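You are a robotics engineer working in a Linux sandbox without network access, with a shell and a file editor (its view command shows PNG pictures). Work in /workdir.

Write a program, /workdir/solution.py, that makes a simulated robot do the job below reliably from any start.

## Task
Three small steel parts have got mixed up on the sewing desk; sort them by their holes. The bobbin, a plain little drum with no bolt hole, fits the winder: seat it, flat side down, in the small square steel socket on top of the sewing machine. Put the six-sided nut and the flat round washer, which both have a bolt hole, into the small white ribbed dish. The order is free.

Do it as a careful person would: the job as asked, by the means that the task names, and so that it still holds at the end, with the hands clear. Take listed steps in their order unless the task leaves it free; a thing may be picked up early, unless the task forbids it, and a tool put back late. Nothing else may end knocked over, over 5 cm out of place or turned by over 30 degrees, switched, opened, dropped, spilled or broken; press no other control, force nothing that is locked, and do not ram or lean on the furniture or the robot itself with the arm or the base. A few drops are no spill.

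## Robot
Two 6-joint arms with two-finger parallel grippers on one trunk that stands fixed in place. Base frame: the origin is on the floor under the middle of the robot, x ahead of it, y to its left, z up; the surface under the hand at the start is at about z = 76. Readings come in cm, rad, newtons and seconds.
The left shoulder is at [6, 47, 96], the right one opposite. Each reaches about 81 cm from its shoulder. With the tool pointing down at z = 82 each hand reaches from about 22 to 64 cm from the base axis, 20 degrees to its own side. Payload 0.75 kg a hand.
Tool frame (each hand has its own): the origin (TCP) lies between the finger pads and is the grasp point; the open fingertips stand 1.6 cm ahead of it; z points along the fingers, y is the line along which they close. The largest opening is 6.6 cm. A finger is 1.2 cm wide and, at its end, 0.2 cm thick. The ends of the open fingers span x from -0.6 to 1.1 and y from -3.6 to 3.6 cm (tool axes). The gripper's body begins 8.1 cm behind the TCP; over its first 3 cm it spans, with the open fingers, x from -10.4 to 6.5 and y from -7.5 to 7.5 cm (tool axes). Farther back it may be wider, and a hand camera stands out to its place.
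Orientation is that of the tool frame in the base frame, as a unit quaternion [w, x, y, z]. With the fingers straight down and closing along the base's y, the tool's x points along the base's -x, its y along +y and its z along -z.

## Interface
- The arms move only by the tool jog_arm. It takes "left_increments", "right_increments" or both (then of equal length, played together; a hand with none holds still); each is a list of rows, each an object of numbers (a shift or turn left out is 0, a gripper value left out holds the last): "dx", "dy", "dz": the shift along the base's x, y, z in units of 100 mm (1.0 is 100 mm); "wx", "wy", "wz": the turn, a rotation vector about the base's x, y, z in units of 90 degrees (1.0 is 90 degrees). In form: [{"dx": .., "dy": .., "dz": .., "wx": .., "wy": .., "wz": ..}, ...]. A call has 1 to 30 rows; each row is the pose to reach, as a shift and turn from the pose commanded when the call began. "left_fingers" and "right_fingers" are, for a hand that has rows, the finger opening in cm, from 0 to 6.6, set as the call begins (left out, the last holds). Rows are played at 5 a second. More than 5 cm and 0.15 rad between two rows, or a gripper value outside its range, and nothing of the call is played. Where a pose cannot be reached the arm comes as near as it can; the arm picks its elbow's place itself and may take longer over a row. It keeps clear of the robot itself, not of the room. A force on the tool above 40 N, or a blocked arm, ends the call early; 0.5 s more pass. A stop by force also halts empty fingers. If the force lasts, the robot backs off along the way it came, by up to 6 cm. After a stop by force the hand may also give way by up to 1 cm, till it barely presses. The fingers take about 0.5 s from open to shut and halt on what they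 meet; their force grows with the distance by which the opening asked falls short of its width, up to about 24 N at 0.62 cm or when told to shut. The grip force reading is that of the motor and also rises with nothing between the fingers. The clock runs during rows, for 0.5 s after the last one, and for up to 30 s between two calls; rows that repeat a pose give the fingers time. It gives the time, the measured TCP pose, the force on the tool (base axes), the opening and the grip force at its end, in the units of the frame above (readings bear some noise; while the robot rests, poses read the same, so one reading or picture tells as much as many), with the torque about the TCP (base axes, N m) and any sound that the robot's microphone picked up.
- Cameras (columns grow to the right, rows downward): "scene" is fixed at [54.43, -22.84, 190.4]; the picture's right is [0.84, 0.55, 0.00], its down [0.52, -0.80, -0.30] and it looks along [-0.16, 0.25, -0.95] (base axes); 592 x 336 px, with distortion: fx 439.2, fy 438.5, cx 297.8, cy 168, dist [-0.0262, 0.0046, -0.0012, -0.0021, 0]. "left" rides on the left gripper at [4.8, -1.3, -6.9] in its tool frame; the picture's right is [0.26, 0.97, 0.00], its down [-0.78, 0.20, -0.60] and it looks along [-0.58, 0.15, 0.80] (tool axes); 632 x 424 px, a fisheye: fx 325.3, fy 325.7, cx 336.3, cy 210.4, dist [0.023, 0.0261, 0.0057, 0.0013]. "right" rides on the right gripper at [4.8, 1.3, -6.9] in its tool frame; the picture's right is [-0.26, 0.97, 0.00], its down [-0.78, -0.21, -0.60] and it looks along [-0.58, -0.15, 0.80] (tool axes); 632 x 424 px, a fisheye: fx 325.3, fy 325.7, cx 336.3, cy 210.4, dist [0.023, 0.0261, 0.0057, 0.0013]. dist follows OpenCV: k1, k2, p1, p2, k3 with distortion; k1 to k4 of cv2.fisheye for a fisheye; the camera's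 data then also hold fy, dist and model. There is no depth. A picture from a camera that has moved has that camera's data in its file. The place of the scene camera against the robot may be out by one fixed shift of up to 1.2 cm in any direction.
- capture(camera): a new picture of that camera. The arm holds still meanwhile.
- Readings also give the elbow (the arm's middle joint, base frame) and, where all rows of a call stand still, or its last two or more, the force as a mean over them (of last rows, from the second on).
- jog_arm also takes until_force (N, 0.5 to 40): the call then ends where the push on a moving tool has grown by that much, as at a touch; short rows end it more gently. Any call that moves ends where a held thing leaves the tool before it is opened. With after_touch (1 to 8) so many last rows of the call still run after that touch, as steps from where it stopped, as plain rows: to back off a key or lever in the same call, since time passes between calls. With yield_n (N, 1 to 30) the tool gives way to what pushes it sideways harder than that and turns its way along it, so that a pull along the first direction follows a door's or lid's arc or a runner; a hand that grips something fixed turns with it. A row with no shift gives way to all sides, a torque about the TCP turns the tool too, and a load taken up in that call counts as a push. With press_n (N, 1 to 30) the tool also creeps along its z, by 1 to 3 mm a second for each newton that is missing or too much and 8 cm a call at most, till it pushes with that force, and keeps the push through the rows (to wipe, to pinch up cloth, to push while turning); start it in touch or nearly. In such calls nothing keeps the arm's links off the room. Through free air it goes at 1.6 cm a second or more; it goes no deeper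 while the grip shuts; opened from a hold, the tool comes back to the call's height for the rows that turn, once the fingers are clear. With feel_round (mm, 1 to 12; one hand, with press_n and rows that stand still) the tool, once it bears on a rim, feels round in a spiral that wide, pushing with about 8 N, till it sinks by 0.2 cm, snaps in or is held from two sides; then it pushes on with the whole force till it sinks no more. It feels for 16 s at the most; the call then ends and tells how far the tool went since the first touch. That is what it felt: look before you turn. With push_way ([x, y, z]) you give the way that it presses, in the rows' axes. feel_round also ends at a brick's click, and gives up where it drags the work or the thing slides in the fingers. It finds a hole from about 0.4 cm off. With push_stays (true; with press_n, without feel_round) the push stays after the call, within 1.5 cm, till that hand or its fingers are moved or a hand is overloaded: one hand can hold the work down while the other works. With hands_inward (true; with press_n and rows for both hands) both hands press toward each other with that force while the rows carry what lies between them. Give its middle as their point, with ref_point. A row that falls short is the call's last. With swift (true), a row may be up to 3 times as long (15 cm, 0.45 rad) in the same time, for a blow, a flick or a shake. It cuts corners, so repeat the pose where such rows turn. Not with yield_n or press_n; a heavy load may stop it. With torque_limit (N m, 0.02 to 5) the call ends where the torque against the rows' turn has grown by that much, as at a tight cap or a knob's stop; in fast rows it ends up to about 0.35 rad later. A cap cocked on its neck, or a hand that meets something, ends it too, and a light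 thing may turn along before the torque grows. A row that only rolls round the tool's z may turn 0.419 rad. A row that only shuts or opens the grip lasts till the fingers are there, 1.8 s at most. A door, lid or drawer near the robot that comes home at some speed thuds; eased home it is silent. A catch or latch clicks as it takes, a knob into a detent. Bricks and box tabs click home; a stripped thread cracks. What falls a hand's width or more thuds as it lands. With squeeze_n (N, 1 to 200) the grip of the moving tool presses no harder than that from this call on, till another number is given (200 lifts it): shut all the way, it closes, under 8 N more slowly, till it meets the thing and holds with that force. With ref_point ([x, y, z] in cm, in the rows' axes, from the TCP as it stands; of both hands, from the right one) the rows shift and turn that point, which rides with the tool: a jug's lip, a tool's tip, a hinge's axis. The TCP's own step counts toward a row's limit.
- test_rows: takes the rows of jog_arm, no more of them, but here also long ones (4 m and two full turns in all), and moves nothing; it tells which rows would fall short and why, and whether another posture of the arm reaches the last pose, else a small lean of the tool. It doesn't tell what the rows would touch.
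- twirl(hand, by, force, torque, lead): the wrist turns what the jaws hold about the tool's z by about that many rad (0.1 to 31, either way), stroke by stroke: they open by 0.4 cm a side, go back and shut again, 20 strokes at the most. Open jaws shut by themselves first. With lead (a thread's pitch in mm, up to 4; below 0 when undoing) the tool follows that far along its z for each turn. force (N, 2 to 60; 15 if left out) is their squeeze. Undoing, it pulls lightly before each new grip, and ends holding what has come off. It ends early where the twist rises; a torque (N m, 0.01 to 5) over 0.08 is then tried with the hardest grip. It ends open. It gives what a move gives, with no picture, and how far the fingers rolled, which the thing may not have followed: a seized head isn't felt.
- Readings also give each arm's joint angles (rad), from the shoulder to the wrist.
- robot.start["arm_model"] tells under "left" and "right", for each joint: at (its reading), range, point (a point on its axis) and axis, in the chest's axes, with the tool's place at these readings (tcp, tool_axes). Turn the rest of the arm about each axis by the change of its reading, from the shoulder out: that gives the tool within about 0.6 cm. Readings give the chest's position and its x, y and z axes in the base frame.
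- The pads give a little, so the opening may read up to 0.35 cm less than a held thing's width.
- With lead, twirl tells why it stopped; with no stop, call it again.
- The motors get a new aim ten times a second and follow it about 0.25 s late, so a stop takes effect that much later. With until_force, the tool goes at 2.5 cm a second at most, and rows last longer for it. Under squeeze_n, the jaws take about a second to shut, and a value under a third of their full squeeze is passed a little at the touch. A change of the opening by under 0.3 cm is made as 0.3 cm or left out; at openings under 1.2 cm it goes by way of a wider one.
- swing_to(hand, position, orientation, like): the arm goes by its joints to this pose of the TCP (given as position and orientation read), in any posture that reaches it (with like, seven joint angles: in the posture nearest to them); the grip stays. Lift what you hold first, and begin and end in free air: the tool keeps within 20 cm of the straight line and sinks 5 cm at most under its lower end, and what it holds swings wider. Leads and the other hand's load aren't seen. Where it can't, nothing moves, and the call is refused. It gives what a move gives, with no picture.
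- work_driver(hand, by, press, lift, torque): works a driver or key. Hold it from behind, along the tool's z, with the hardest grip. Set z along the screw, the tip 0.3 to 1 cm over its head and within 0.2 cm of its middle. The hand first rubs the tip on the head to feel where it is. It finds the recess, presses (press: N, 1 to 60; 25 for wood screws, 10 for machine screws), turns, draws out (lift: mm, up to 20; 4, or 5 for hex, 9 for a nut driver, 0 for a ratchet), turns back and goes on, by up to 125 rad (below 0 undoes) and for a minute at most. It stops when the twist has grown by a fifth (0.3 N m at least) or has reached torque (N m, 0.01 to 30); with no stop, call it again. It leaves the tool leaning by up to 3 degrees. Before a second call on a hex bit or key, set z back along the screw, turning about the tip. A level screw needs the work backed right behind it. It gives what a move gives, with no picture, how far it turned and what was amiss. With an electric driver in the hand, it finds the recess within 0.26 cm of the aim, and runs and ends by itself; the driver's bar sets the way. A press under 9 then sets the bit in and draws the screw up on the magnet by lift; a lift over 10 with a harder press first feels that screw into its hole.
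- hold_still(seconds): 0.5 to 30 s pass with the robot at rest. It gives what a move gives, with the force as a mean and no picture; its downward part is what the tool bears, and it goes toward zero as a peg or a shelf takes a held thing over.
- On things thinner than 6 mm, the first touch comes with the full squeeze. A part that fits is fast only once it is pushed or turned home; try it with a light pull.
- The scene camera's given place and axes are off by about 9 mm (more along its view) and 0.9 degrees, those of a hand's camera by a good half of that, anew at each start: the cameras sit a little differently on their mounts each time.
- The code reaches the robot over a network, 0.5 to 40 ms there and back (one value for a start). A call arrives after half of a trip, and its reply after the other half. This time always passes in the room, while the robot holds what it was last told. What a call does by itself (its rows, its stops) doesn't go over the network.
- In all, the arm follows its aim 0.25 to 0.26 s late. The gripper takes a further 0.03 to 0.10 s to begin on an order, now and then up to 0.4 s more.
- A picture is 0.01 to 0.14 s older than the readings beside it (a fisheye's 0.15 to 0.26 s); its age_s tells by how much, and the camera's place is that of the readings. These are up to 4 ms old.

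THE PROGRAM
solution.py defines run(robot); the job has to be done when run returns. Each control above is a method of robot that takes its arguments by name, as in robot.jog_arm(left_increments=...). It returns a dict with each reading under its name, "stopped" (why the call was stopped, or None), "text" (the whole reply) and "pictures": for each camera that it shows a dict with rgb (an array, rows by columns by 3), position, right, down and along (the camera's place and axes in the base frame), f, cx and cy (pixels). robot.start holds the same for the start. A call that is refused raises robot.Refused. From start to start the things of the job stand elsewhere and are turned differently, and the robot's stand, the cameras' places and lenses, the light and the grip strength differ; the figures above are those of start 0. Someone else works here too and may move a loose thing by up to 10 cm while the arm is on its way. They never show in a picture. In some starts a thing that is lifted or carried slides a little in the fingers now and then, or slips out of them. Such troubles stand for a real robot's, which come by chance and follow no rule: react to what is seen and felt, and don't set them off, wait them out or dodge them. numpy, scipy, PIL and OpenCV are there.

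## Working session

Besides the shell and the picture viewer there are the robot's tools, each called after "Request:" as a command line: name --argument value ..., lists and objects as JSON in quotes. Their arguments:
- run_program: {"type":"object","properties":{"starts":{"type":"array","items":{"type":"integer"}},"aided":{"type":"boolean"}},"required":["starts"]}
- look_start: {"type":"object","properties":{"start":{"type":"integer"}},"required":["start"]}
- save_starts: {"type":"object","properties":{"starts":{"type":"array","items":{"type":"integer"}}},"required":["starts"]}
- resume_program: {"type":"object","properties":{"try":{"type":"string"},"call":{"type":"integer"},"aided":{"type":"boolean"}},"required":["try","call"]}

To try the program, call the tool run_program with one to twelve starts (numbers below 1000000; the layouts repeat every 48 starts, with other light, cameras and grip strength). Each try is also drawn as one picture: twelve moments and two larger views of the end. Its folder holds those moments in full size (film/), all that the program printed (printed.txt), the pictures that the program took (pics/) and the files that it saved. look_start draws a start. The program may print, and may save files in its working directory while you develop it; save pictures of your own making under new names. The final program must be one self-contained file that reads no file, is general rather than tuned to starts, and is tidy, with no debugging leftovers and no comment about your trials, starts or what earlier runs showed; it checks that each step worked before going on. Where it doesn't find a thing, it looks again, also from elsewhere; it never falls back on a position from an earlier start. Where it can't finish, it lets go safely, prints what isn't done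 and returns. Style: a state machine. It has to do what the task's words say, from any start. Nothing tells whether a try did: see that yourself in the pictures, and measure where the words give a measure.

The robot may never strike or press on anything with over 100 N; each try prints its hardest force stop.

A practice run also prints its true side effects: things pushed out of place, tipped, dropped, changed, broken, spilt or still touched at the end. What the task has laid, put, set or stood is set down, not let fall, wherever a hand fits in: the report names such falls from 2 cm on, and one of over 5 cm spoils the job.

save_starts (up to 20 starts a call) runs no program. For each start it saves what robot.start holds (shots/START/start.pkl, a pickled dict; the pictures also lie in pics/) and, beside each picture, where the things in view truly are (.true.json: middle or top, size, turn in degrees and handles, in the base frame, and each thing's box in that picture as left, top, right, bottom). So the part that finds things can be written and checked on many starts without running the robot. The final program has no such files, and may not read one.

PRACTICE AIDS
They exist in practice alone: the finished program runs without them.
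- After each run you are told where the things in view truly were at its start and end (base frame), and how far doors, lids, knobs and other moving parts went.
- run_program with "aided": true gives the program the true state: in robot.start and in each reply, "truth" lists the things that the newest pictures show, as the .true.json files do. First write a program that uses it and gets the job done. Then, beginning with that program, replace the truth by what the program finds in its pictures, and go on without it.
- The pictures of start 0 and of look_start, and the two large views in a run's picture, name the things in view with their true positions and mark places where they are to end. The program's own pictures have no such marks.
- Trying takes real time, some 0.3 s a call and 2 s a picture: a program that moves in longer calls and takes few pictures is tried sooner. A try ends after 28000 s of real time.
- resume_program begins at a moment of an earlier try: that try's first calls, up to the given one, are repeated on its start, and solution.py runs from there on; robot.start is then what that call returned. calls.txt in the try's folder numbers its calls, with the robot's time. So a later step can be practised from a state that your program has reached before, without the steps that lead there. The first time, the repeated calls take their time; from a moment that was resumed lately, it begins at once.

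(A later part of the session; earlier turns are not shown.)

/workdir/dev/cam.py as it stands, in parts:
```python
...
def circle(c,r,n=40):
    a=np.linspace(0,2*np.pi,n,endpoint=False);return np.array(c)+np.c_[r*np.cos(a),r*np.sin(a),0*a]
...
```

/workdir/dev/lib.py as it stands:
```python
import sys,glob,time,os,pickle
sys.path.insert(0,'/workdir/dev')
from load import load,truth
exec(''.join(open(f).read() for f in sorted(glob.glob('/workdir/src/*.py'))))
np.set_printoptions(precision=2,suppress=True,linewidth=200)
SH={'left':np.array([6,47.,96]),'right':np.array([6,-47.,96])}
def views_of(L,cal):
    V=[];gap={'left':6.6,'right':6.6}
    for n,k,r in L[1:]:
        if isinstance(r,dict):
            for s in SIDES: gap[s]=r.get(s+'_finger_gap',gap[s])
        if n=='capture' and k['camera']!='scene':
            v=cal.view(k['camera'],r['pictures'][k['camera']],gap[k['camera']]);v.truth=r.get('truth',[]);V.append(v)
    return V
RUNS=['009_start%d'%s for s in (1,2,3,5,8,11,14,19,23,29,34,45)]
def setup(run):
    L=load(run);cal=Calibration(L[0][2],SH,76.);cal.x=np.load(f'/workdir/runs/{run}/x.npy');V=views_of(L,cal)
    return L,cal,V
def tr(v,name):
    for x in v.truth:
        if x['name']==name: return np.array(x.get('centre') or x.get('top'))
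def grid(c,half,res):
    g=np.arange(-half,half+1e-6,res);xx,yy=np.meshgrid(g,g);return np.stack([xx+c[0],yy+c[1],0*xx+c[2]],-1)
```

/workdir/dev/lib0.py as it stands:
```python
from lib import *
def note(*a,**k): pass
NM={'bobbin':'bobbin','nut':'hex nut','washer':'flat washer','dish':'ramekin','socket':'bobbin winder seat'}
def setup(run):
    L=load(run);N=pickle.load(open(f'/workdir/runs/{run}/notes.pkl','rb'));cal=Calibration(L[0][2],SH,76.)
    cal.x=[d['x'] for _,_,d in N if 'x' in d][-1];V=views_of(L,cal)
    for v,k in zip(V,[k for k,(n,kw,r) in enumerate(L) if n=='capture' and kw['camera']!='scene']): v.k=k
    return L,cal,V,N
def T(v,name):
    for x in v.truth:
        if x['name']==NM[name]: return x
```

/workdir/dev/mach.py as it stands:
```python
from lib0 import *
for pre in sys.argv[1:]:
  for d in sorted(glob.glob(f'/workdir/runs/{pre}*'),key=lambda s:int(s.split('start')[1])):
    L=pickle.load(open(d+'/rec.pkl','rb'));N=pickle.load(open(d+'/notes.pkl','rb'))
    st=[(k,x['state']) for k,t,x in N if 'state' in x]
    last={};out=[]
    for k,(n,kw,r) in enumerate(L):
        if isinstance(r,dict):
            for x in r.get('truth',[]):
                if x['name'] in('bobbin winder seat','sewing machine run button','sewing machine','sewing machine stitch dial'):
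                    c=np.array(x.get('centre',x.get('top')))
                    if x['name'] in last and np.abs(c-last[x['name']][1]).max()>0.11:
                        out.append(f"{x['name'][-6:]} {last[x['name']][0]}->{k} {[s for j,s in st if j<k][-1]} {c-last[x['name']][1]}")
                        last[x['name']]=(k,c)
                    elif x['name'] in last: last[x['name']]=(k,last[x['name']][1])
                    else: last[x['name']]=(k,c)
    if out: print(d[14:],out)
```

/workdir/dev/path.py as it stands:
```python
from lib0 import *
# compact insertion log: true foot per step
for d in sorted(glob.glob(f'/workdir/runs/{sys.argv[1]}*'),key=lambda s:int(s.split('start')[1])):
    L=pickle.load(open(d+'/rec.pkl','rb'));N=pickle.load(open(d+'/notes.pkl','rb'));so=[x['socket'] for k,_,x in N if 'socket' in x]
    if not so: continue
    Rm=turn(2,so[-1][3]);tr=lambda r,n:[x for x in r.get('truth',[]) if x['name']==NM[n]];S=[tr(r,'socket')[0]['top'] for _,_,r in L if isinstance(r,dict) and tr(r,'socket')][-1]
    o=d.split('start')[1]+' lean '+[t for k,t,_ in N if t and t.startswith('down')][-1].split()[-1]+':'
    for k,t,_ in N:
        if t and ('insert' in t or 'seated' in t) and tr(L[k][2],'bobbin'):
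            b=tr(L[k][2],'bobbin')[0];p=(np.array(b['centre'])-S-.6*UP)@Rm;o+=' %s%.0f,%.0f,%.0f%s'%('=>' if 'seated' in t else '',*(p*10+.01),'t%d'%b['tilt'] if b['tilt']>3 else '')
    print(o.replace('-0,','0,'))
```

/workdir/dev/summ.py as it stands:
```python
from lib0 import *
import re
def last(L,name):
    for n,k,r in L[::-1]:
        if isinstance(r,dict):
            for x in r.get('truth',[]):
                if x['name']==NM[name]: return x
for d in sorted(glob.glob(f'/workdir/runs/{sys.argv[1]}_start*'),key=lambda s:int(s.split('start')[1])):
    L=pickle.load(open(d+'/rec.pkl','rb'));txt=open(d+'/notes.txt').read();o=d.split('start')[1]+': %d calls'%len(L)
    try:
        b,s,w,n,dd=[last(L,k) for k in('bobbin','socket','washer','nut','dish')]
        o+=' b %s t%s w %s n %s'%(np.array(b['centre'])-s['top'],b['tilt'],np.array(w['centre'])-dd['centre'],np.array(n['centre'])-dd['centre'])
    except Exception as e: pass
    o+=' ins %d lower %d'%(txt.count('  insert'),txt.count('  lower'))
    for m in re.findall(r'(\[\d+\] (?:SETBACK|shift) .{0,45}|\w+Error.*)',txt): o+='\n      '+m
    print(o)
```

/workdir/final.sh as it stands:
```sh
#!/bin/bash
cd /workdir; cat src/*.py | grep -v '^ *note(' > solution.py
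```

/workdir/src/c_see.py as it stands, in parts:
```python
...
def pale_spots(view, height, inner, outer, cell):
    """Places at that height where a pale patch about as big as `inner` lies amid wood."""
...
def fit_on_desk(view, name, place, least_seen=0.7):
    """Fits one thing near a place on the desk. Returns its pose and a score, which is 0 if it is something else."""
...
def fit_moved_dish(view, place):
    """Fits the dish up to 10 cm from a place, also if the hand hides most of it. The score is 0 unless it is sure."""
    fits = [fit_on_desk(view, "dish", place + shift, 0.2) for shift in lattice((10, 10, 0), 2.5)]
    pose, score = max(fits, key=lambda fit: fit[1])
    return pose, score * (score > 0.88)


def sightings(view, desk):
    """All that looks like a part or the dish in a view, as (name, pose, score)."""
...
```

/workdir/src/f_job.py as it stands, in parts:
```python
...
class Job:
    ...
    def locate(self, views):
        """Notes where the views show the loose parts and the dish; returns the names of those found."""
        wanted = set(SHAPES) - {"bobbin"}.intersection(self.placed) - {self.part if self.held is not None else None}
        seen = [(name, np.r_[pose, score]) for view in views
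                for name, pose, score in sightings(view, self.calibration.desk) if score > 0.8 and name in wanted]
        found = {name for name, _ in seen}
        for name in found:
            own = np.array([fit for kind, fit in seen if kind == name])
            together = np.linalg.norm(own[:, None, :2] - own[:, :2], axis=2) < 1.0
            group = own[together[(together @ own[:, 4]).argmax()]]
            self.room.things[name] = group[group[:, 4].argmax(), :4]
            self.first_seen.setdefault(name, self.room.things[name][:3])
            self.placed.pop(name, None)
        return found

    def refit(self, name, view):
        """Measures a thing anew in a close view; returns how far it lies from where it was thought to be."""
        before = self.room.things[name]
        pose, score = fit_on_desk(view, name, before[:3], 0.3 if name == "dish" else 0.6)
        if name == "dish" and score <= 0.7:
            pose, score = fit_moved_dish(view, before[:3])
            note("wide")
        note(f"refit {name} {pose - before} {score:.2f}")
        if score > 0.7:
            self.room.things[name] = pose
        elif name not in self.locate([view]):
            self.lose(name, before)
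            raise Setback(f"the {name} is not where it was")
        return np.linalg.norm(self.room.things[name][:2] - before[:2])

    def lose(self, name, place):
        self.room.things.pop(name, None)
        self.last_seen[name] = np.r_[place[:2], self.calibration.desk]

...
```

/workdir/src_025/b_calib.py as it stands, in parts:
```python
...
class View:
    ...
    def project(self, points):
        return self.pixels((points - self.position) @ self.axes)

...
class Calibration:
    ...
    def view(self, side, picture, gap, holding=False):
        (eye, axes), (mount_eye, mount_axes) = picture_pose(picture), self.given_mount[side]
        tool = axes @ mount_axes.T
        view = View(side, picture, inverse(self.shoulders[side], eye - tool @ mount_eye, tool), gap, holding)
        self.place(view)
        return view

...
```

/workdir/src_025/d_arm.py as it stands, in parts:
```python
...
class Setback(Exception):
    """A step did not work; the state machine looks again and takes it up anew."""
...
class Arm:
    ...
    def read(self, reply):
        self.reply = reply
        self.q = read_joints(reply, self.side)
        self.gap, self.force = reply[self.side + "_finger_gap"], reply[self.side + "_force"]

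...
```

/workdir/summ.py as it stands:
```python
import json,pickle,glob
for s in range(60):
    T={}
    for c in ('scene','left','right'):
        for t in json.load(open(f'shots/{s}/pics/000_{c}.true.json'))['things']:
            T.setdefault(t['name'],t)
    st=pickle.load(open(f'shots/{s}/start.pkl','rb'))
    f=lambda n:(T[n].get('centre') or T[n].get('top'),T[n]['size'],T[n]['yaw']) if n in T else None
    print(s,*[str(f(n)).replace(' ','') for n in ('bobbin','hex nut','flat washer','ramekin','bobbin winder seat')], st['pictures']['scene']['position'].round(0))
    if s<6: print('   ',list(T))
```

Request:
run_program --starts '[3527,3180,13,40,88,133]' --aided true

```text
start 3527: the program ran to its end; ended at 281 s after 146 calls; force stops 0; side effects: none; picture: runs/031_start3527/film.png
truly, at the start (base frame, cm): bobbin middle [32.8, 17.1, 76.6], turned 138.0 degrees; bobbin winder seat top [47.2, 13.0, 102.0], turned -90.0 degrees; hex nut middle [31.0, 5.1, 76.4], turned -115.0 degrees; ramekin middle [48.1, -0.9, 78.3], turned -66.0 degrees; flat washer middle [36.0, -13.9, 76.1], turned -2.0 degrees; thread spool middle [33.0, 55.0, 78.2], turned -90.0 degrees; sewing machine middle [49.0, 25.0, 91.5], turned -90.0 degrees; battery charger middle [47.0, -40.0, 77.7], turned -90.0 degrees; flat battery middle [33.0, -29.0, 76.7], turned -90.0 degrees; sewing machine stitch dial middle [42.0, 12.5, 92.0], turned to 0.0 degrees (shut 0.0, open 180.0); blunt pencil middle [35.5, -66.5, 76.4], turned -86.0 degrees; sewing machine winder lever middle [50.9, 9.5, 102.7], slid to 0.0 (shut 0.0, open 1.2); flat battery middle [33.0, -25.0, 76.7], turned -82.0 degrees
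truly, at the end (base frame, cm): bobbin middle [47.1, 13.0, 102.6], turned 1.0 degrees; bobbin winder seat top [47.2, 13.0, 102.0], turned -90.0 degrees; hex nut middle [48.0, 0.6, 77.4], turned -142.0 degrees; ramekin middle [47.6, -1.5, 78.3], turned -66.0 degrees; flat washer middle [47.7, -1.2, 76.9], turned -47.0 degrees; sewing machine run button middle [43.9, 38.0, 93.0], slid to -0.0 (shut 0.0, open 0.3); thread spool middle [33.0, 55.0, 78.2], turned -90.0 degrees; sewing machine middle [49.0, 25.0, 91.5], turned -90.0 degrees; battery charger middle [47.0, -40.0, 77.7], turned -90.0 degrees; flat battery middle [33.0, -29.0, 76.7], turned -90.0 degrees; sewing machine stitch dial middle [42.0, 12.5, 92.0], turned to 0.0 degrees (shut 0.0, open 180.0)
truly, parts that move: sewing machine stitch dial turns from 0 (shut) to 180 (open) degrees: 0 at the start, 0 to 0 on the way, 0 at the end; sewing machine winder lever slides from 0 (shut) to 12 (open) mm: 0 at the start, 0 to 0 on the way, 0 at the end; sewing machine handwheel turns from 0 (shut) to 360 (open) degrees: 0 at the start, 0 to 0 on the way, -0 at the end; sewing machine run button slides from 0 (shut) to 3 (open) mm: -0 at the start, -0 to -0 on the way, -0 at the end; sewing machine power switch slides from 0 (shut) to 12 (open) mm: -0 at the start, -0 to -0 on the way, -0 at the end

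start 3180: the program ran to its end; ended at 344 s after 171 calls; force stops 0; side effects: none; picture: runs/031_start3180/film.png
truly, at the start (base frame, cm): bobbin middle [40.0, 12.4, 76.6], turned -70.0 degrees; bobbin winder seat top [52.2, 8.0, 102.0], turned -90.0 degrees; hex nut middle [38.3, 4.8, 76.4], turned 97.0 degrees; ramekin middle [40.6, -10.5, 78.3], turned -108.0 degrees; flat washer middle [35.3, 0.3, 76.1], turned 140.0 degrees; sewing machine stitch dial middle [47.0, 7.5, 92.0], turned to 0.0 degrees (shut 0.0, open 180.0); sewing machine winder lever middle [55.9, 4.5, 102.7], slid to 0.0 (shut 0.0, open 1.2); sewing machine handwheel middle [54.0, 0.8, 96.0], turned to 0.0 degrees (shut 0.0, open 360.0); sewing machine run button middle [48.8, 33.0, 93.0], slid to -0.0 (shut 0.0, open 0.3); flat battery middle [38.0, -34.0, 76.7], turned -90.0 degrees; sewing machine middle [54.0, 20.0, 91.5], turned -90.0 degrees; flat battery middle [38.0, -30.0, 76.7], turned -82.0 degrees; battery charger middle [52.0, -45.0, 77.7], turned -90.0 degrees
truly, at the end (base frame, cm): bobbin middle [52.2, 7.8, 102.6], turned 176.0 degrees; bobbin winder seat top [52.2, 8.0, 102.0], turned -90.0 degrees; hex nut middle [40.5, -9.9, 77.2], turned 127.0 degrees; ramekin middle [40.6, -10.5, 78.3], turned -108.0 degrees; flat washer middle [40.8, -12.1, 76.9], turned -104.0 degrees; sewing machine run button middle [48.9, 33.0, 93.0], slid to -0.0 (shut 0.0, open 0.3); thread spool middle [38.0, 50.0, 78.2], turned -90.0 degrees; flat battery middle [38.0, -34.0, 76.7], turned -90.0 degrees; flat battery middle [38.0, -30.0, 76.7], turned -82.0 degrees
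truly, parts that move: sewing machine stitch dial turns from 0 (shut) to 180 (open) degrees: 0 at the start, 0 to 0 on the way, 0 at the end; sewing machine winder lever slides from 0 (shut) to 12 (open) mm: 0 at the start, 0 to 0 on the way, 0 at the end; sewing machine handwheel turns from 0 (shut) to 360 (open) degrees: 0 at the start, 0 to 0 on the way, 0 at the end; sewing machine run button slides from 0 (shut) to 3 (open) mm: -0 at the start, -0 to -0 on the way, -0 at the end; sewing machine power switch slides from 0 (shut) to 12 (open) mm: -0 at the start, -0 to -0 on the way, -0 at the end; table lamp switch slides from 0 (shut) to 2 (open) mm: -0 at the start, -0 to -0 on the way, -0 at the end

start 13: the program ran to its end; ended at 312 s after 140 calls; force stops 0; side effects: none; picture: runs/031_start13/film.png
truly, at the start (base frame, cm): bobbin middle [33.9, 13.3, 76.6], turned -39.0 degrees; bobbin winder seat top [57.2, 8.0, 102.0], turned -90.0 degrees; hex nut middle [33.1, 1.1, 76.4], turned -168.0 degrees; ramekin middle [53.9, -16.7, 78.3], turned -59.0 degrees; flat washer middle [43.1, -11.0, 76.1], turned 133.0 degrees; thread spool middle [43.0, 50.0, 78.2], turned -90.0 degrees; sewing machine winder lever middle [60.9, 4.5, 102.7], slid to 0.0 (shut 0.0, open 1.2); sewing machine handwheel middle [59.0, 0.8, 96.0], turned to 0.0 degrees (shut 0.0, open 360.0); sewing machine stitch dial middle [52.0, 7.5, 92.0], turned to 0.0 degrees (shut 0.0, open 180.0)
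truly, at the end (base frame, cm): bobbin middle [57.2, 7.9, 102.6], turned 19.0 degrees; bobbin winder seat top [57.2, 8.0, 102.0], turned -90.0 degrees; hex nut middle [53.2, -16.7, 77.4], turned 143.0 degrees; ramekin middle [53.9, -16.7, 78.3], turned -59.0 degrees; flat washer middle [55.1, -16.7, 76.9], turned 158.0 degrees; flat battery middle [43.0, -34.0, 76.7], turned -90.0 degrees
truly, parts that move: sewing machine winder lever slides from 0 (shut) to 12 (open) mm: 0 at the start, 0 to 0 on the way, 0 at the end; sewing machine handwheel turns from 0 (shut) to 360 (open) degrees: 0 at the start, 0 to 0 on the way, -0 at the end; sewing machine stitch dial turns from 0 (shut) to 180 (open) degrees: 0 at the start, 0 to 0 on the way, 0 at the end; sewing machine run button slides from 0 (shut) to 3 (open) mm: -0 at the start, -0 to -0 on the way, -0 at the end; sewing machine power switch slides from 0 (shut) to 12 (open) mm: -0 at the start, -0 to -0 on the way, -0 at the end

start 40: the program ran to its end; ended at 327 s after 156 calls; force stops 1, the hardest at 44 N; side effects: none; picture: runs/031_start40/film.png
truly, at the start (base frame, cm): bobbin middle [36.1, -32.5, 76.6], turned 43.0 degrees; bobbin winder seat top [49.6, -31.2, 102.0], turned -135.0 degrees; hex nut middle [39.3, -27.6, 76.4], turned -91.0 degrees; ramekin middle [29.8, -48.9, 78.3], turned -94.0 degrees; flat washer middle [28.4, -36.8, 76.1], turned -27.0 degrees; rubber stamp middle [38.2, -56.6, 79.4], turned -135.0 degrees; battery charger middle [12.0, -68.6, 77.7], turned -135.0 degrees; sewing machine handwheel middle [45.8, -37.6, 96.0], turned to 0.0 degrees (shut 0.0, open 360.0); ink pad middle [36.8, -69.3, 76.6], turned -135.0 degrees; sewing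 machine stitch dial middle [45.6, -27.9, 92.0], turned to 0.0 degrees (shut 0.0, open 180.0); sewing machine power switch middle [43.3, -27.7, 79.2], slid to -0.0 (shut 0.0, open 1.2); sewing machine winder lever middle [49.8, -36.3, 102.7], slid to 0.0 (shut 0.0, open 1.2); craft chest right top drawer middle [36.9, 76.5, 86.6], slid to 0.0 (shut 0.0, open 21.8); shed key middle [41.0, 73.5, 96.1], turned -105.0 degrees; coin middle [29.3, 83.8, 96.1], turned -115.0 degrees; craft chest right sixth drawer middle [36.9, 76.5, 74.3], slid to 0.0 (shut 0.0, open 21.8)
truly, at the end (base frame, cm): bobbin middle [49.9, -31.3, 102.6], turned 149.0 degrees; bobbin winder seat top [49.6, -31.2, 102.0], turned -135.0 degrees; hex nut middle [22.2, -53.6, 77.4], turned 82.0 degrees; ramekin middle [23.6, -55.0, 78.3], turned -94.0 degrees; flat washer middle [22.9, -55.3, 76.9], turned -2.0 degrees; sewing machine winder lever middle [49.8, -36.3, 102.7], slid to 0.0 (shut 0.0, open 1.2); sewing machine handwheel middle [45.8, -37.6, 96.0], turned to -0.0 degrees (shut 0.0, open 360.0); sewing machine stitch dial middle [45.6, -27.9, 92.0], turned to 0.0 degrees (shut 0.0, open 180.0); shed key middle [41.0, 73.5, 96.1], turned -105.0 degrees; rubber stamp middle [38.2, -56.6, 79.4], turned -135.0 degrees; craft chest right top drawer middle [36.9, 76.5, 86.6], slid to 0.0 (shut 0.0, open 21.8); sewing machine power switch middle [43.3, -27.7, 79.2], slid to -0.0 (shut 0.0, open 1.2); sewing machine middle [59.4, -24.0, 91.5], turned -135.0 degrees
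truly, parts that move: sewing machine handwheel turns from 0 (shut) to 360 (open) degrees: 0 at the start, 0 to 0 on the way, -0 at the end; sewing machine stitch dial turns from 0 (shut) to 180 (open) degrees: 0 at the start, 0 to 0 on the way, 0 at the end; sewing machine power switch slides from 0 (shut) to 12 (open) mm: -0 at the start, -0 to -0 on the way, -0 at the end; sewing machine winder lever slides from 0 (shut) to 12 (open) mm: 0 at the start, 0 to 0 on the way, 0 at the end; craft chest right top drawer slides from 0 (shut) to 218 (open) mm: 0 at the start, 0 to 0 on the way, 0 at the end; craft chest right sixth drawer slides from 0 (shut) to 218 (open) mm: 0 at the start, 0 to 0 on the way, 0 at the end; sewing machine run button slides from 0 (shut) to 3 (open) mm: -0 at the start, -0 to -0 on the way, -0 at the end

start 88: the program ran to its end; ended at 287 s after 135 calls; force stops 0; side effects: none; picture: runs/031_start88/film.png
truly, at the start (base frame, cm): bobbin middle [36.1, -32.5, 76.6], turned 43.0 degrees; bobbin winder seat top [49.6, -31.2, 102.0], turned -135.0 degrees; hex nut middle [39.3, -27.6, 76.4], turned -91.0 degrees; ramekin middle [29.8, -48.9, 78.3], turned -94.0 degrees; flat washer middle [28.4, -36.8, 76.1], turned -27.0 degrees; rubber stamp middle [38.2, -56.6, 79.4], turned -135.0 degrees; battery charger middle [12.0, -68.6, 77.7], turned -135.0 degrees; sewing machine handwheel middle [45.8, -37.6, 96.0], turned to 0.0 degrees (shut 0.0, open 360.0); ink pad middle [36.8, -69.3, 76.6], turned -135.0 degrees; sewing machine stitch dial middle [45.6, -27.9, 92.0], turned to 0.0 degrees (shut 0.0, open 180.0); sewing machine power switch middle [43.3, -27.7, 79.2], slid to -0.0 (shut 0.0, open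 1.2); sewing machine winder lever middle [49.8, -36.3, 102.7], slid to 0.0 (shut 0.0, open 1.2); craft chest right top drawer middle [36.9, 76.5, 86.6], slid to 0.0 (shut 0.0, open 21.8); craft chest right sixth drawer middle [36.9, 76.5, 74.3], slid to 0.0 (shut 0.0, open 21.8); battery charger cord middle [31.9, -81.3, 77.8]; sewing machine middle [59.4, -24.0, 91.5], turned -135.0 degrees
truly, at the end (base frame, cm): bobbin middle [49.4, -31.2, 102.6], turned 146.0 degrees; bobbin winder seat top [49.6, -31.2, 102.0], turned -135.0 degrees; hex nut middle [28.7, -47.1, 77.2], turned 61.0 degrees; ramekin middle [29.8, -48.9, 78.3], turned -94.0 degrees; flat washer middle [29.2, -50.2, 76.9], turned -6.0 degrees; sewing machine winder lever middle [49.8, -36.3, 102.7], slid to 0.0 (shut 0.0, open 1.2); sewing machine handwheel middle [45.8, -37.6, 96.0], turned to 0.0 degrees (shut 0.0, open 360.0); sewing machine stitch dial middle [45.6, -27.9, 92.0], turned to 0.0 degrees (shut 0.0, open 180.0); rubber stamp middle [38.2, -56.6, 79.4], turned -135.0 degrees; craft chest right top drawer middle [36.9, 76.5, 86.6], slid to 0.0 (shut 0.0, open 21.8); sewing machine power switch middle [43.3, -27.7, 79.2], slid to -0.0 (shut 0.0, open 1.2); sewing machine middle [59.4, -24.0, 91.5], turned -135.0 degrees
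truly, parts that move: sewing machine handwheel turns from 0 (shut) to 360 (open) degrees: 0 at the start, 0 to 0 on the way, 0 at the end; sewing machine stitch dial turns from 0 (shut) to 180 (open) degrees: 0 at the start, 0 to 0 on the way, 0 at the end; sewing machine power switch slides from 0 (shut) to 12 (open) mm: -0 at the start, -0 to -0 on the way, -0 at the end; sewing machine winder lever slides from 0 (shut) to 12 (open) mm: 0 at the start, 0 to 0 on the way, 0 at the end; craft chest right top drawer slides from 0 (shut) to 218 (open) mm: 0 at the start, 0 to 0 on the way, 0 at the end; craft chest right sixth drawer slides from 0 (shut) to 218 (open) mm: 0 at the start, 0 to 0 on the way, 0 at the end; sewing machine run button slides from 0 (shut) to 3 (open) mm: -0 at the start, -0 to -0 on the way, -0 at the end

start 133: the program ran to its end; ended at 284 s after 134 calls; force stops 0; side effects: none; picture: runs/031_start133/film.png
truly, at the start (base frame, cm): bobbin middle [34.0, 5.1, 76.6], turned -137.0 degrees; bobbin winder seat top [47.2, 8.0, 102.0], turned -90.0 degrees; hex nut middle [22.7, 2.4, 76.4], turned 179.0 degrees; ramekin middle [45.5, -6.1, 78.3], turned 83.0 degrees; flat washer middle [43.9, -16.3, 76.1], turned 163.0 degrees; sewing machine run button middle [43.8, 33.0, 93.0], slid to -0.0 (shut 0.0, open 0.3); thread spool middle [33.0, 50.0, 78.2], turned -90.0 degrees; flat battery middle [33.0, -34.0, 76.7], turned -90.0 degrees; battery charger middle [47.0, -45.0, 77.7], turned -90.0 degrees; flat battery middle [33.0, -30.0, 76.7], turned -82.0 degrees; sewing machine middle [49.0, 20.0, 91.5], turned -90.0 degrees
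truly, at the end (base frame, cm): bobbin middle [47.2, 7.8, 102.6], turned 135.0 degrees; bobbin winder seat top [47.2, 8.0, 102.0], turned -90.0 degrees; hex nut middle [45.6, -3.8, 77.4], turned 81.0 degrees; ramekin middle [45.4, -6.2, 78.3], turned 83.0 degrees; flat washer middle [45.6, -5.8, 76.9], turned 150.0 degrees; sewing machine run button middle [43.8, 33.0, 93.0], slid to -0.0 (shut 0.0, open 0.3); thread spool middle [33.0, 50.0, 78.2], turned -90.0 degrees; flat battery middle [33.0, -34.0, 76.7], turned -90.0 degrees; battery charger middle [47.0, -45.0, 77.7], turned -90.0 degrees; flat battery middle [33.0, -30.0, 76.7], turned -82.0 degrees; sewing machine middle [49.0, 20.0, 91.5], turned -90.0 degrees
truly, parts that move: sewing machine run button slides from 0 (shut) to 3 (open) mm: -0 at the start, -0 to -0 on the way, -0 at the end; sewing machine stitch dial turns from 0 (shut) to 180 (open) degrees: 0 at the start, 0 to 0 on the way, 0 at the end; sewing machine winder lever slides from 0 (shut) to 12 (open) mm: 0 at the start, 0 to 0 on the way, 0 at the end; sewing machine handwheel turns from 0 (shut) to 360 (open) degrees: 0 at the start, 0 to 0 on the way, 0 at the end; sewing machine power switch slides from 0 (shut) to 12 (open) mm: -0 at the start, -0 to -0 on the way, -0 at the end
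```

```bash
cd /workdir/dev && python summ.py 031; python path.py 031; python mach.py 031; grep -A3 wide ../runs/031*/notes.txt | cut -c8-120; grep -B12 -A8 "SETBACK" ../runs/031_start40/notes.txt | cut -c1-150 | head -60; grep "==" ../runs/031_start3180/notes.txt | tr '\n' ' ' | sed 's/== //g'
```

```text
13: 141 calls b [ 0.  -0.1  0.6] t0 w [ 1.2  0.  -1.4] n [-0.7  0.  -0.9] ins 9 lower 11
40: 157 calls b [ 0.3 -0.1  0.6] t0 w [-0.7 -0.3 -1.4] n [-1.4  1.4 -0.9] ins 8 lower 12
      [49] SETBACK the dish is not where it was
      [59] SETBACK the right arm was stopped (stopped in row 7 (
      [74] SETBACK the right arm was stopped (stopped in row 1 (
88: 136 calls b [-0.2  0.   0.6] t0 w [-0.6 -1.3 -1.4] n [-1.1  1.8 -1.1] ins 9 lower 12
133: 135 calls b [ 0.  -0.2  0.6] t0 w [ 0.2  0.4 -1.4] n [ 0.2  2.4 -0.9] ins 9 lower 11
3180: 172 calls b [ 0.  -0.2  0.6] t0 w [ 0.2 -1.6 -1.4] n [-0.1  0.6 -1.1] ins 10 lower 29
      [55] SETBACK the right arm was stopped (stopped in row 10 
3527: 147 calls b [-0.1  0.   0.6] t0 w [ 0.1  0.3 -1.4] n [ 0.4  2.1 -0.9] ins 15 lower 11
13 lean 45: -2,-3,23 0,-5,20 1,-4,16 0,-3,11 -1,-3,7 -1,-1,6 -2,-1,5 0,0,5 1,0,2 =>0,-1,0
40 lean -15: 3,-3,24 0,-3,19 0,-3,14 0,-3,13 0,-4,7 0,-3,5t12 1,-2,5t12 2,2,3t10 =>3,1,0
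88 lean -15: 1,-2,24 0,-3,20 -1,-5,17 0,-4,14 1,-4,12 1,-4,9 1,-2,8 0,-1,3 1,-1,2 =>-1,-1,0
133 lean 40: -1,-3,22 2,-5,21 1,-5,18 0,-5,15 -1,-4,8 0,-3,7 0,-1,6 1,-1,5 0,-1,0 =>0,-2,0
3180 lean 40: -1,-3,22 3,-5,18 0,-4,17 0,-4,16 0,-4,11 0,-3,7 -2,-1,6 -1,0,5 1,-1,4 0,-2,2 =>0,-2,0
3527 lean -25: 0,-2,23 2,-4,23 2,-5,22 -1,-3,13 -1,-3,13 1,-4,14 1,-5,12 -1,-5,7 -1,-3,6 -1,-3,6t5 0,0,5t6 0,0,5t6 0,0,5t6 -1,-1,5t6 -2,-1,3t5 =>-1,0,0
/031_start40/notes.txt:[49] wide
/031_start40/notes.txt-[49] refit dish [-10. -10.   0.  -0.] 0.00
/031_start40/notes.txt-[49] SETBACK the dish is not where it was
/031_start40/notes.txt-[49] == recover
[39] refit washer [ 0.02  0.05 -0.   -0.  ] 0.99
[41] refit washer [ 0.05 -0.    0.    0.  ] 0.99
[41] == grasp
[43]   lower 0.50 [0.04 0.06 0.84] 0.00 F8
[44]   lower 0.50 [-0.02  0.03  0.37] 0.00 F8
[45]   lower 0.37 [0.01 0.01 0.14] 0.14 F21
[45] down [0.01 0.01 0.14] lean -5
[47] gap 2.65 [-0.11  0.16  0.1 ]
[47] == carry
[48] == deliver
[49] wide
[49] refit dish [-10. -10.   0.  -0.] 0.00
[49] SETBACK the dish is not where it was
[49] == recover
[49] == search
[57] == carry
[59] SETBACK the right arm was stopped (stopped in row 7 (right hand): the held thing left the tool; the commanded pose is now the measured one)
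[59] == recover
[61] == check_dish
[63] refit dish [-0.03 -0.1   0.   -0.  ] 0.97
[63] in dish washer [-0.66  1.8   0.  ] 0.24
[63] == choose
[63] washer to dish [ inf 8.98]
[63] == approach
[66] refit washer [ 0.04 -0.14  0.    0.  ] 1.00
[68] refit washer [ 0.02 -0.01  0.   -0.  ] 0.99
[68] == grasp
[70]   lower 0.50 [-0.03  0.09  0.66] 0.00 F8
[71]   lower 0.50 [0.02 0.01 0.16] 0.00 F8
[72]   lower 0.20 [-0.01 -0.02  0.12] 0.17 F23
[72] down [-0.01 -0.02  0.12] lean -15
[74] SETBACK the right arm was stopped (stopped in row 1 (right hand): the force on the tool passed its limit at 44 N (the readings are from after the
[76] gap 2.65 [0.02 0.11 0.16]
[76] == carry
[77] == deliver
[78] refit dish [ 0.05 -0.02  0.    0.  ] 0.96
[79] at [ 0.19 -0.03 -0.01] lean -10
[83] == check_dish
[85] refit dish [ 0.02  0.01  0.   -0.  ] 0.96
[85] in dish washer [-0.78 -0.36  0.  ] 0.94
[0] survey [36] choose [36] approach [41] grasp [53] carry [55] recover [57] check_dish [59] choose [59] approach [64] grasp [78] carry [79] deliver [85] check_dish [87] choose [87] approach [92] grasp [100] carry [101] deliver [107] check_dish [109] choose [111] inspect [119] approach [126] grasp [133] carry [135] line_up [137] seat [161] check_socket [169] choose [169] finish 
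```

```bash
cd /workdir/dev && cat > t41.py <<'EOF'
from lib0 import *
L,cal,V,N=setup('031_start40');t=[]
for v in V:
    if 49<=v.k<=57:
        w=cal.view(v.side,L[v.k][2]['pictures'][v.side],v.gap,True);im=(w.rgb[...,::-1]*(0.6+0.4*w.free[...,None])).astype(np.uint8).copy()
        p=w.project(np.array([[29.8,-48.9,76.]]))[0];cv2.circle(im,tuple(np.int32(p)),5,(0,255,0),2);t.append(cv2.resize(im,None,fx=.6,fy=.6))
        print(v.k,w.position,fit_moved_dish(w,np.array([29.8,-48.9,cal.desk])))
while len(t)%3:t.append(t[0]*0)
cv2.imwrite('../pics/m0.png',np.vstack([np.hstack(t[i:i+3]) for i in range(0,len(t),3)]))
EOF
python t41.py
```

```text
49 [ 26.71 -51.45  89.66] (array([ 19.8 , -58.9 ,  75.74,   0.  ]), 0.0)
51 [ 25.55 -47.86 103.62] (array([ 23.19, -55.06,  75.74,   0.  ]), np.float64(0.976554841805378))
53 [ 36.2  -50.9  103.39] (array([ 23.26, -55.2 ,  75.74,   0.  ]), np.float64(0.0))
55 [ 29.1  -41.52 103.55] (array([ 19.8 , -58.9 ,  75.74,   0.  ]), 0.0)
57 [ 17.57 -42.16 103.58] (array([ 23.19, -55.1 ,  75.74,   0.  ]), np.float64(0.9610029416249426))
```

View /workdir/pics/m0.png

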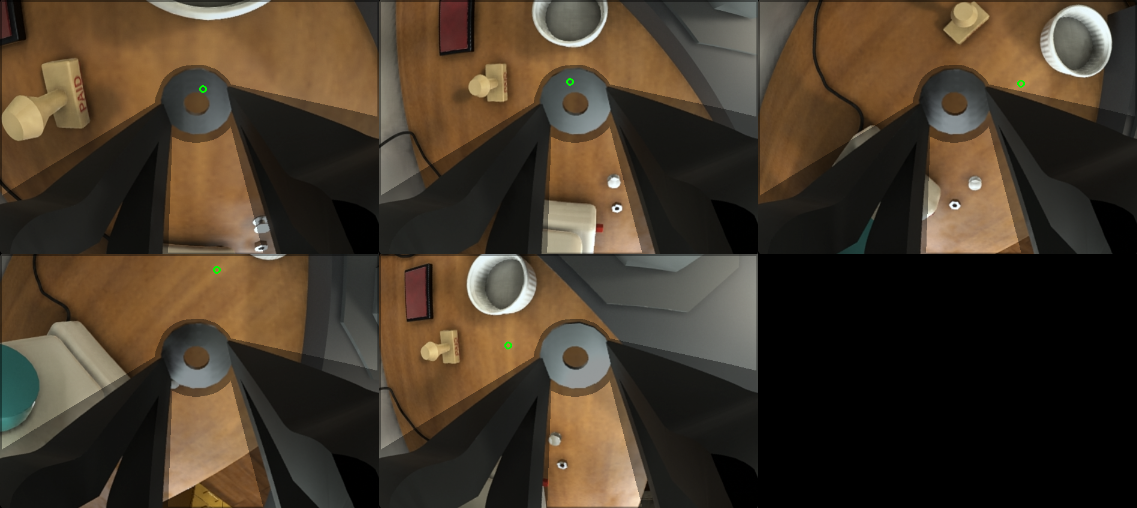

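```bash
cd /workdir && python - <<'EOF'
p='src/f_job.py';s=open(p).read()
s=s.replace('''        if name == "dish" and score <= 0.7:
            pose, score = fit_moved_dish(view, before[:3])
            note("wide")
''','')
s=s.replace('''        elif name not in self.locate([view]):
            self.lose(name, before)
            raise Setback(f"the {name} is not where it was")
''','''        else:
            self.lose(name, before)
            if name not in self.locate([view]):
                raise Setback(f"the {name} is not where it was")
''')
s=s.replace('''        seen = [(name, np.r_[pose, score]) for view in views
                for name, pose, score in sightings(view, self.calibration.desk) if score > 0.8 and name in wanted]
''','''        fits = [fit for view in views for fit in sightings(view, self.calibration.desk)]
        if "dish" in self.last_seen and "dish" not in self.room.things:
            fits += [("dish", *fit_moved_dish(view, self.last_seen["dish"])) for view in views]
        seen = [(name, np.r_[pose, score]) for name, pose, score in fits if score > 0.8 and name in wanted]
''')
open(p,'w').write(s)
EOF
cd dev; cat > t42.py <<'EOF'
from lib0 import *
L,cal,V,N=setup('031_start40')
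v=[v for v in V if v.k==53][0];w=cal.view(v.side,L[v.k][2]['pictures'][v.side],v.gap,True)
print(pale_spots(w,cal.desk+2.3,4.0,6.5,0.4),fit_on_desk(w,'dish',np.array([23.2,-55.1,cal.desk])))
# scores of the dish in all pictures of some runs
S=[]
for run in [d[14:] for d in sorted(glob.glob('/workdir/runs/031*'))]:
    L,cal,V,N=setup(run);o=[]
    for v in V[:16]:
        d=T(v,'dish')
        if d:
            p,s=fit_on_desk(v,'dish',np.r_[d['centre'][:2],cal.desk])
            if s>0:o.append(int(s*100))
    print(run,o)
EOF
python t42.py
```

```text
[[ 73.   -59.3   78.04]
 [ 16.2  -55.7   78.04]
 [ 23.   -55.3   78.04]
 [ 13.8  -47.7   78.04]
 [ 42.6  -29.3   78.04]] (array([ 23.26, -55.19,  75.74,   0.  ]), np.float64(0.7454384817983083))
031_start13 [97, 96, 97, 97, 97, 96, 96, 97, 97, 97, 96]
031_start133 [49, 96, 95, 96, 88, 44, 88, 89, 91, 95, 82, 89]
031_start3180 [96, 96, 97, 97, 79, 97, 96, 95, 96, 96, 97, 94, 96]
031_start3527 [42, 96, 94, 96, 97, 59, 90, 92, 93, 96, 86]
031_start40 [90, 96, 96, 96, 95, 96]
031_start88 [94, 94, 96, 93, 94, 94, 92]
```

```bash
cd /workdir && ./final.sh && awk 'length>120' solution.py; python -c "import solution"; cp solution.py final_032.py; sed -n '/def locate/,/def missing/p' solution.py
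```

```text
    def locate(self, views):
        """Notes where the views show the loose parts and the dish; returns the names of those found."""
        wanted = set(SHAPES) - {"bobbin"}.intersection(self.placed) - {self.part if self.held is not None else None}
        fits = [fit for view in views for fit in sightings(view, self.calibration.desk)]
        if "dish" in self.last_seen and "dish" not in self.room.things:
            fits += [("dish", *fit_moved_dish(view, self.last_seen["dish"])) for view in views]
        seen = [(name, np.r_[pose, score]) for name, pose, score in fits if score > 0.8 and name in wanted]
        found = {name for name, _ in seen}
        for name in found:
            own = np.array([fit for kind, fit in seen if kind == name])
            together = np.linalg.norm(own[:, None, :2] - own[:, :2], axis=2) < 1.0
            group = own[together[(together @ own[:, 4]).argmax()]]
            self.room.things[name] = group[group[:, 4].argmax(), :4]
            self.first_seen.setdefault(name, self.room.things[name][:3])
            self.placed.pop(name, None)
        return found

    def refit(self, name, view):
        """Measures a thing anew in a close view; returns how far it lies from where it was thought to be."""
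        before = self.room.things[name]
        pose, score = fit_on_desk(view, name, before[:3], 0.3 if name == "dish" else 0.6)
        if score > 0.7:
            self.room.things[name] = pose
        else:
            self.lose(name, before)
            if name not in self.locate([view]):
                raise Setback(f"the {name} is not where it was")
        return np.linalg.norm(self.room.things[name][:2] - before[:2])

    def lose(self, name, place):
        self.room.things.pop(name, None)
        self.last_seen[name] = np.r_[place[:2], self.calibration.desk]

    def missing(self):
```

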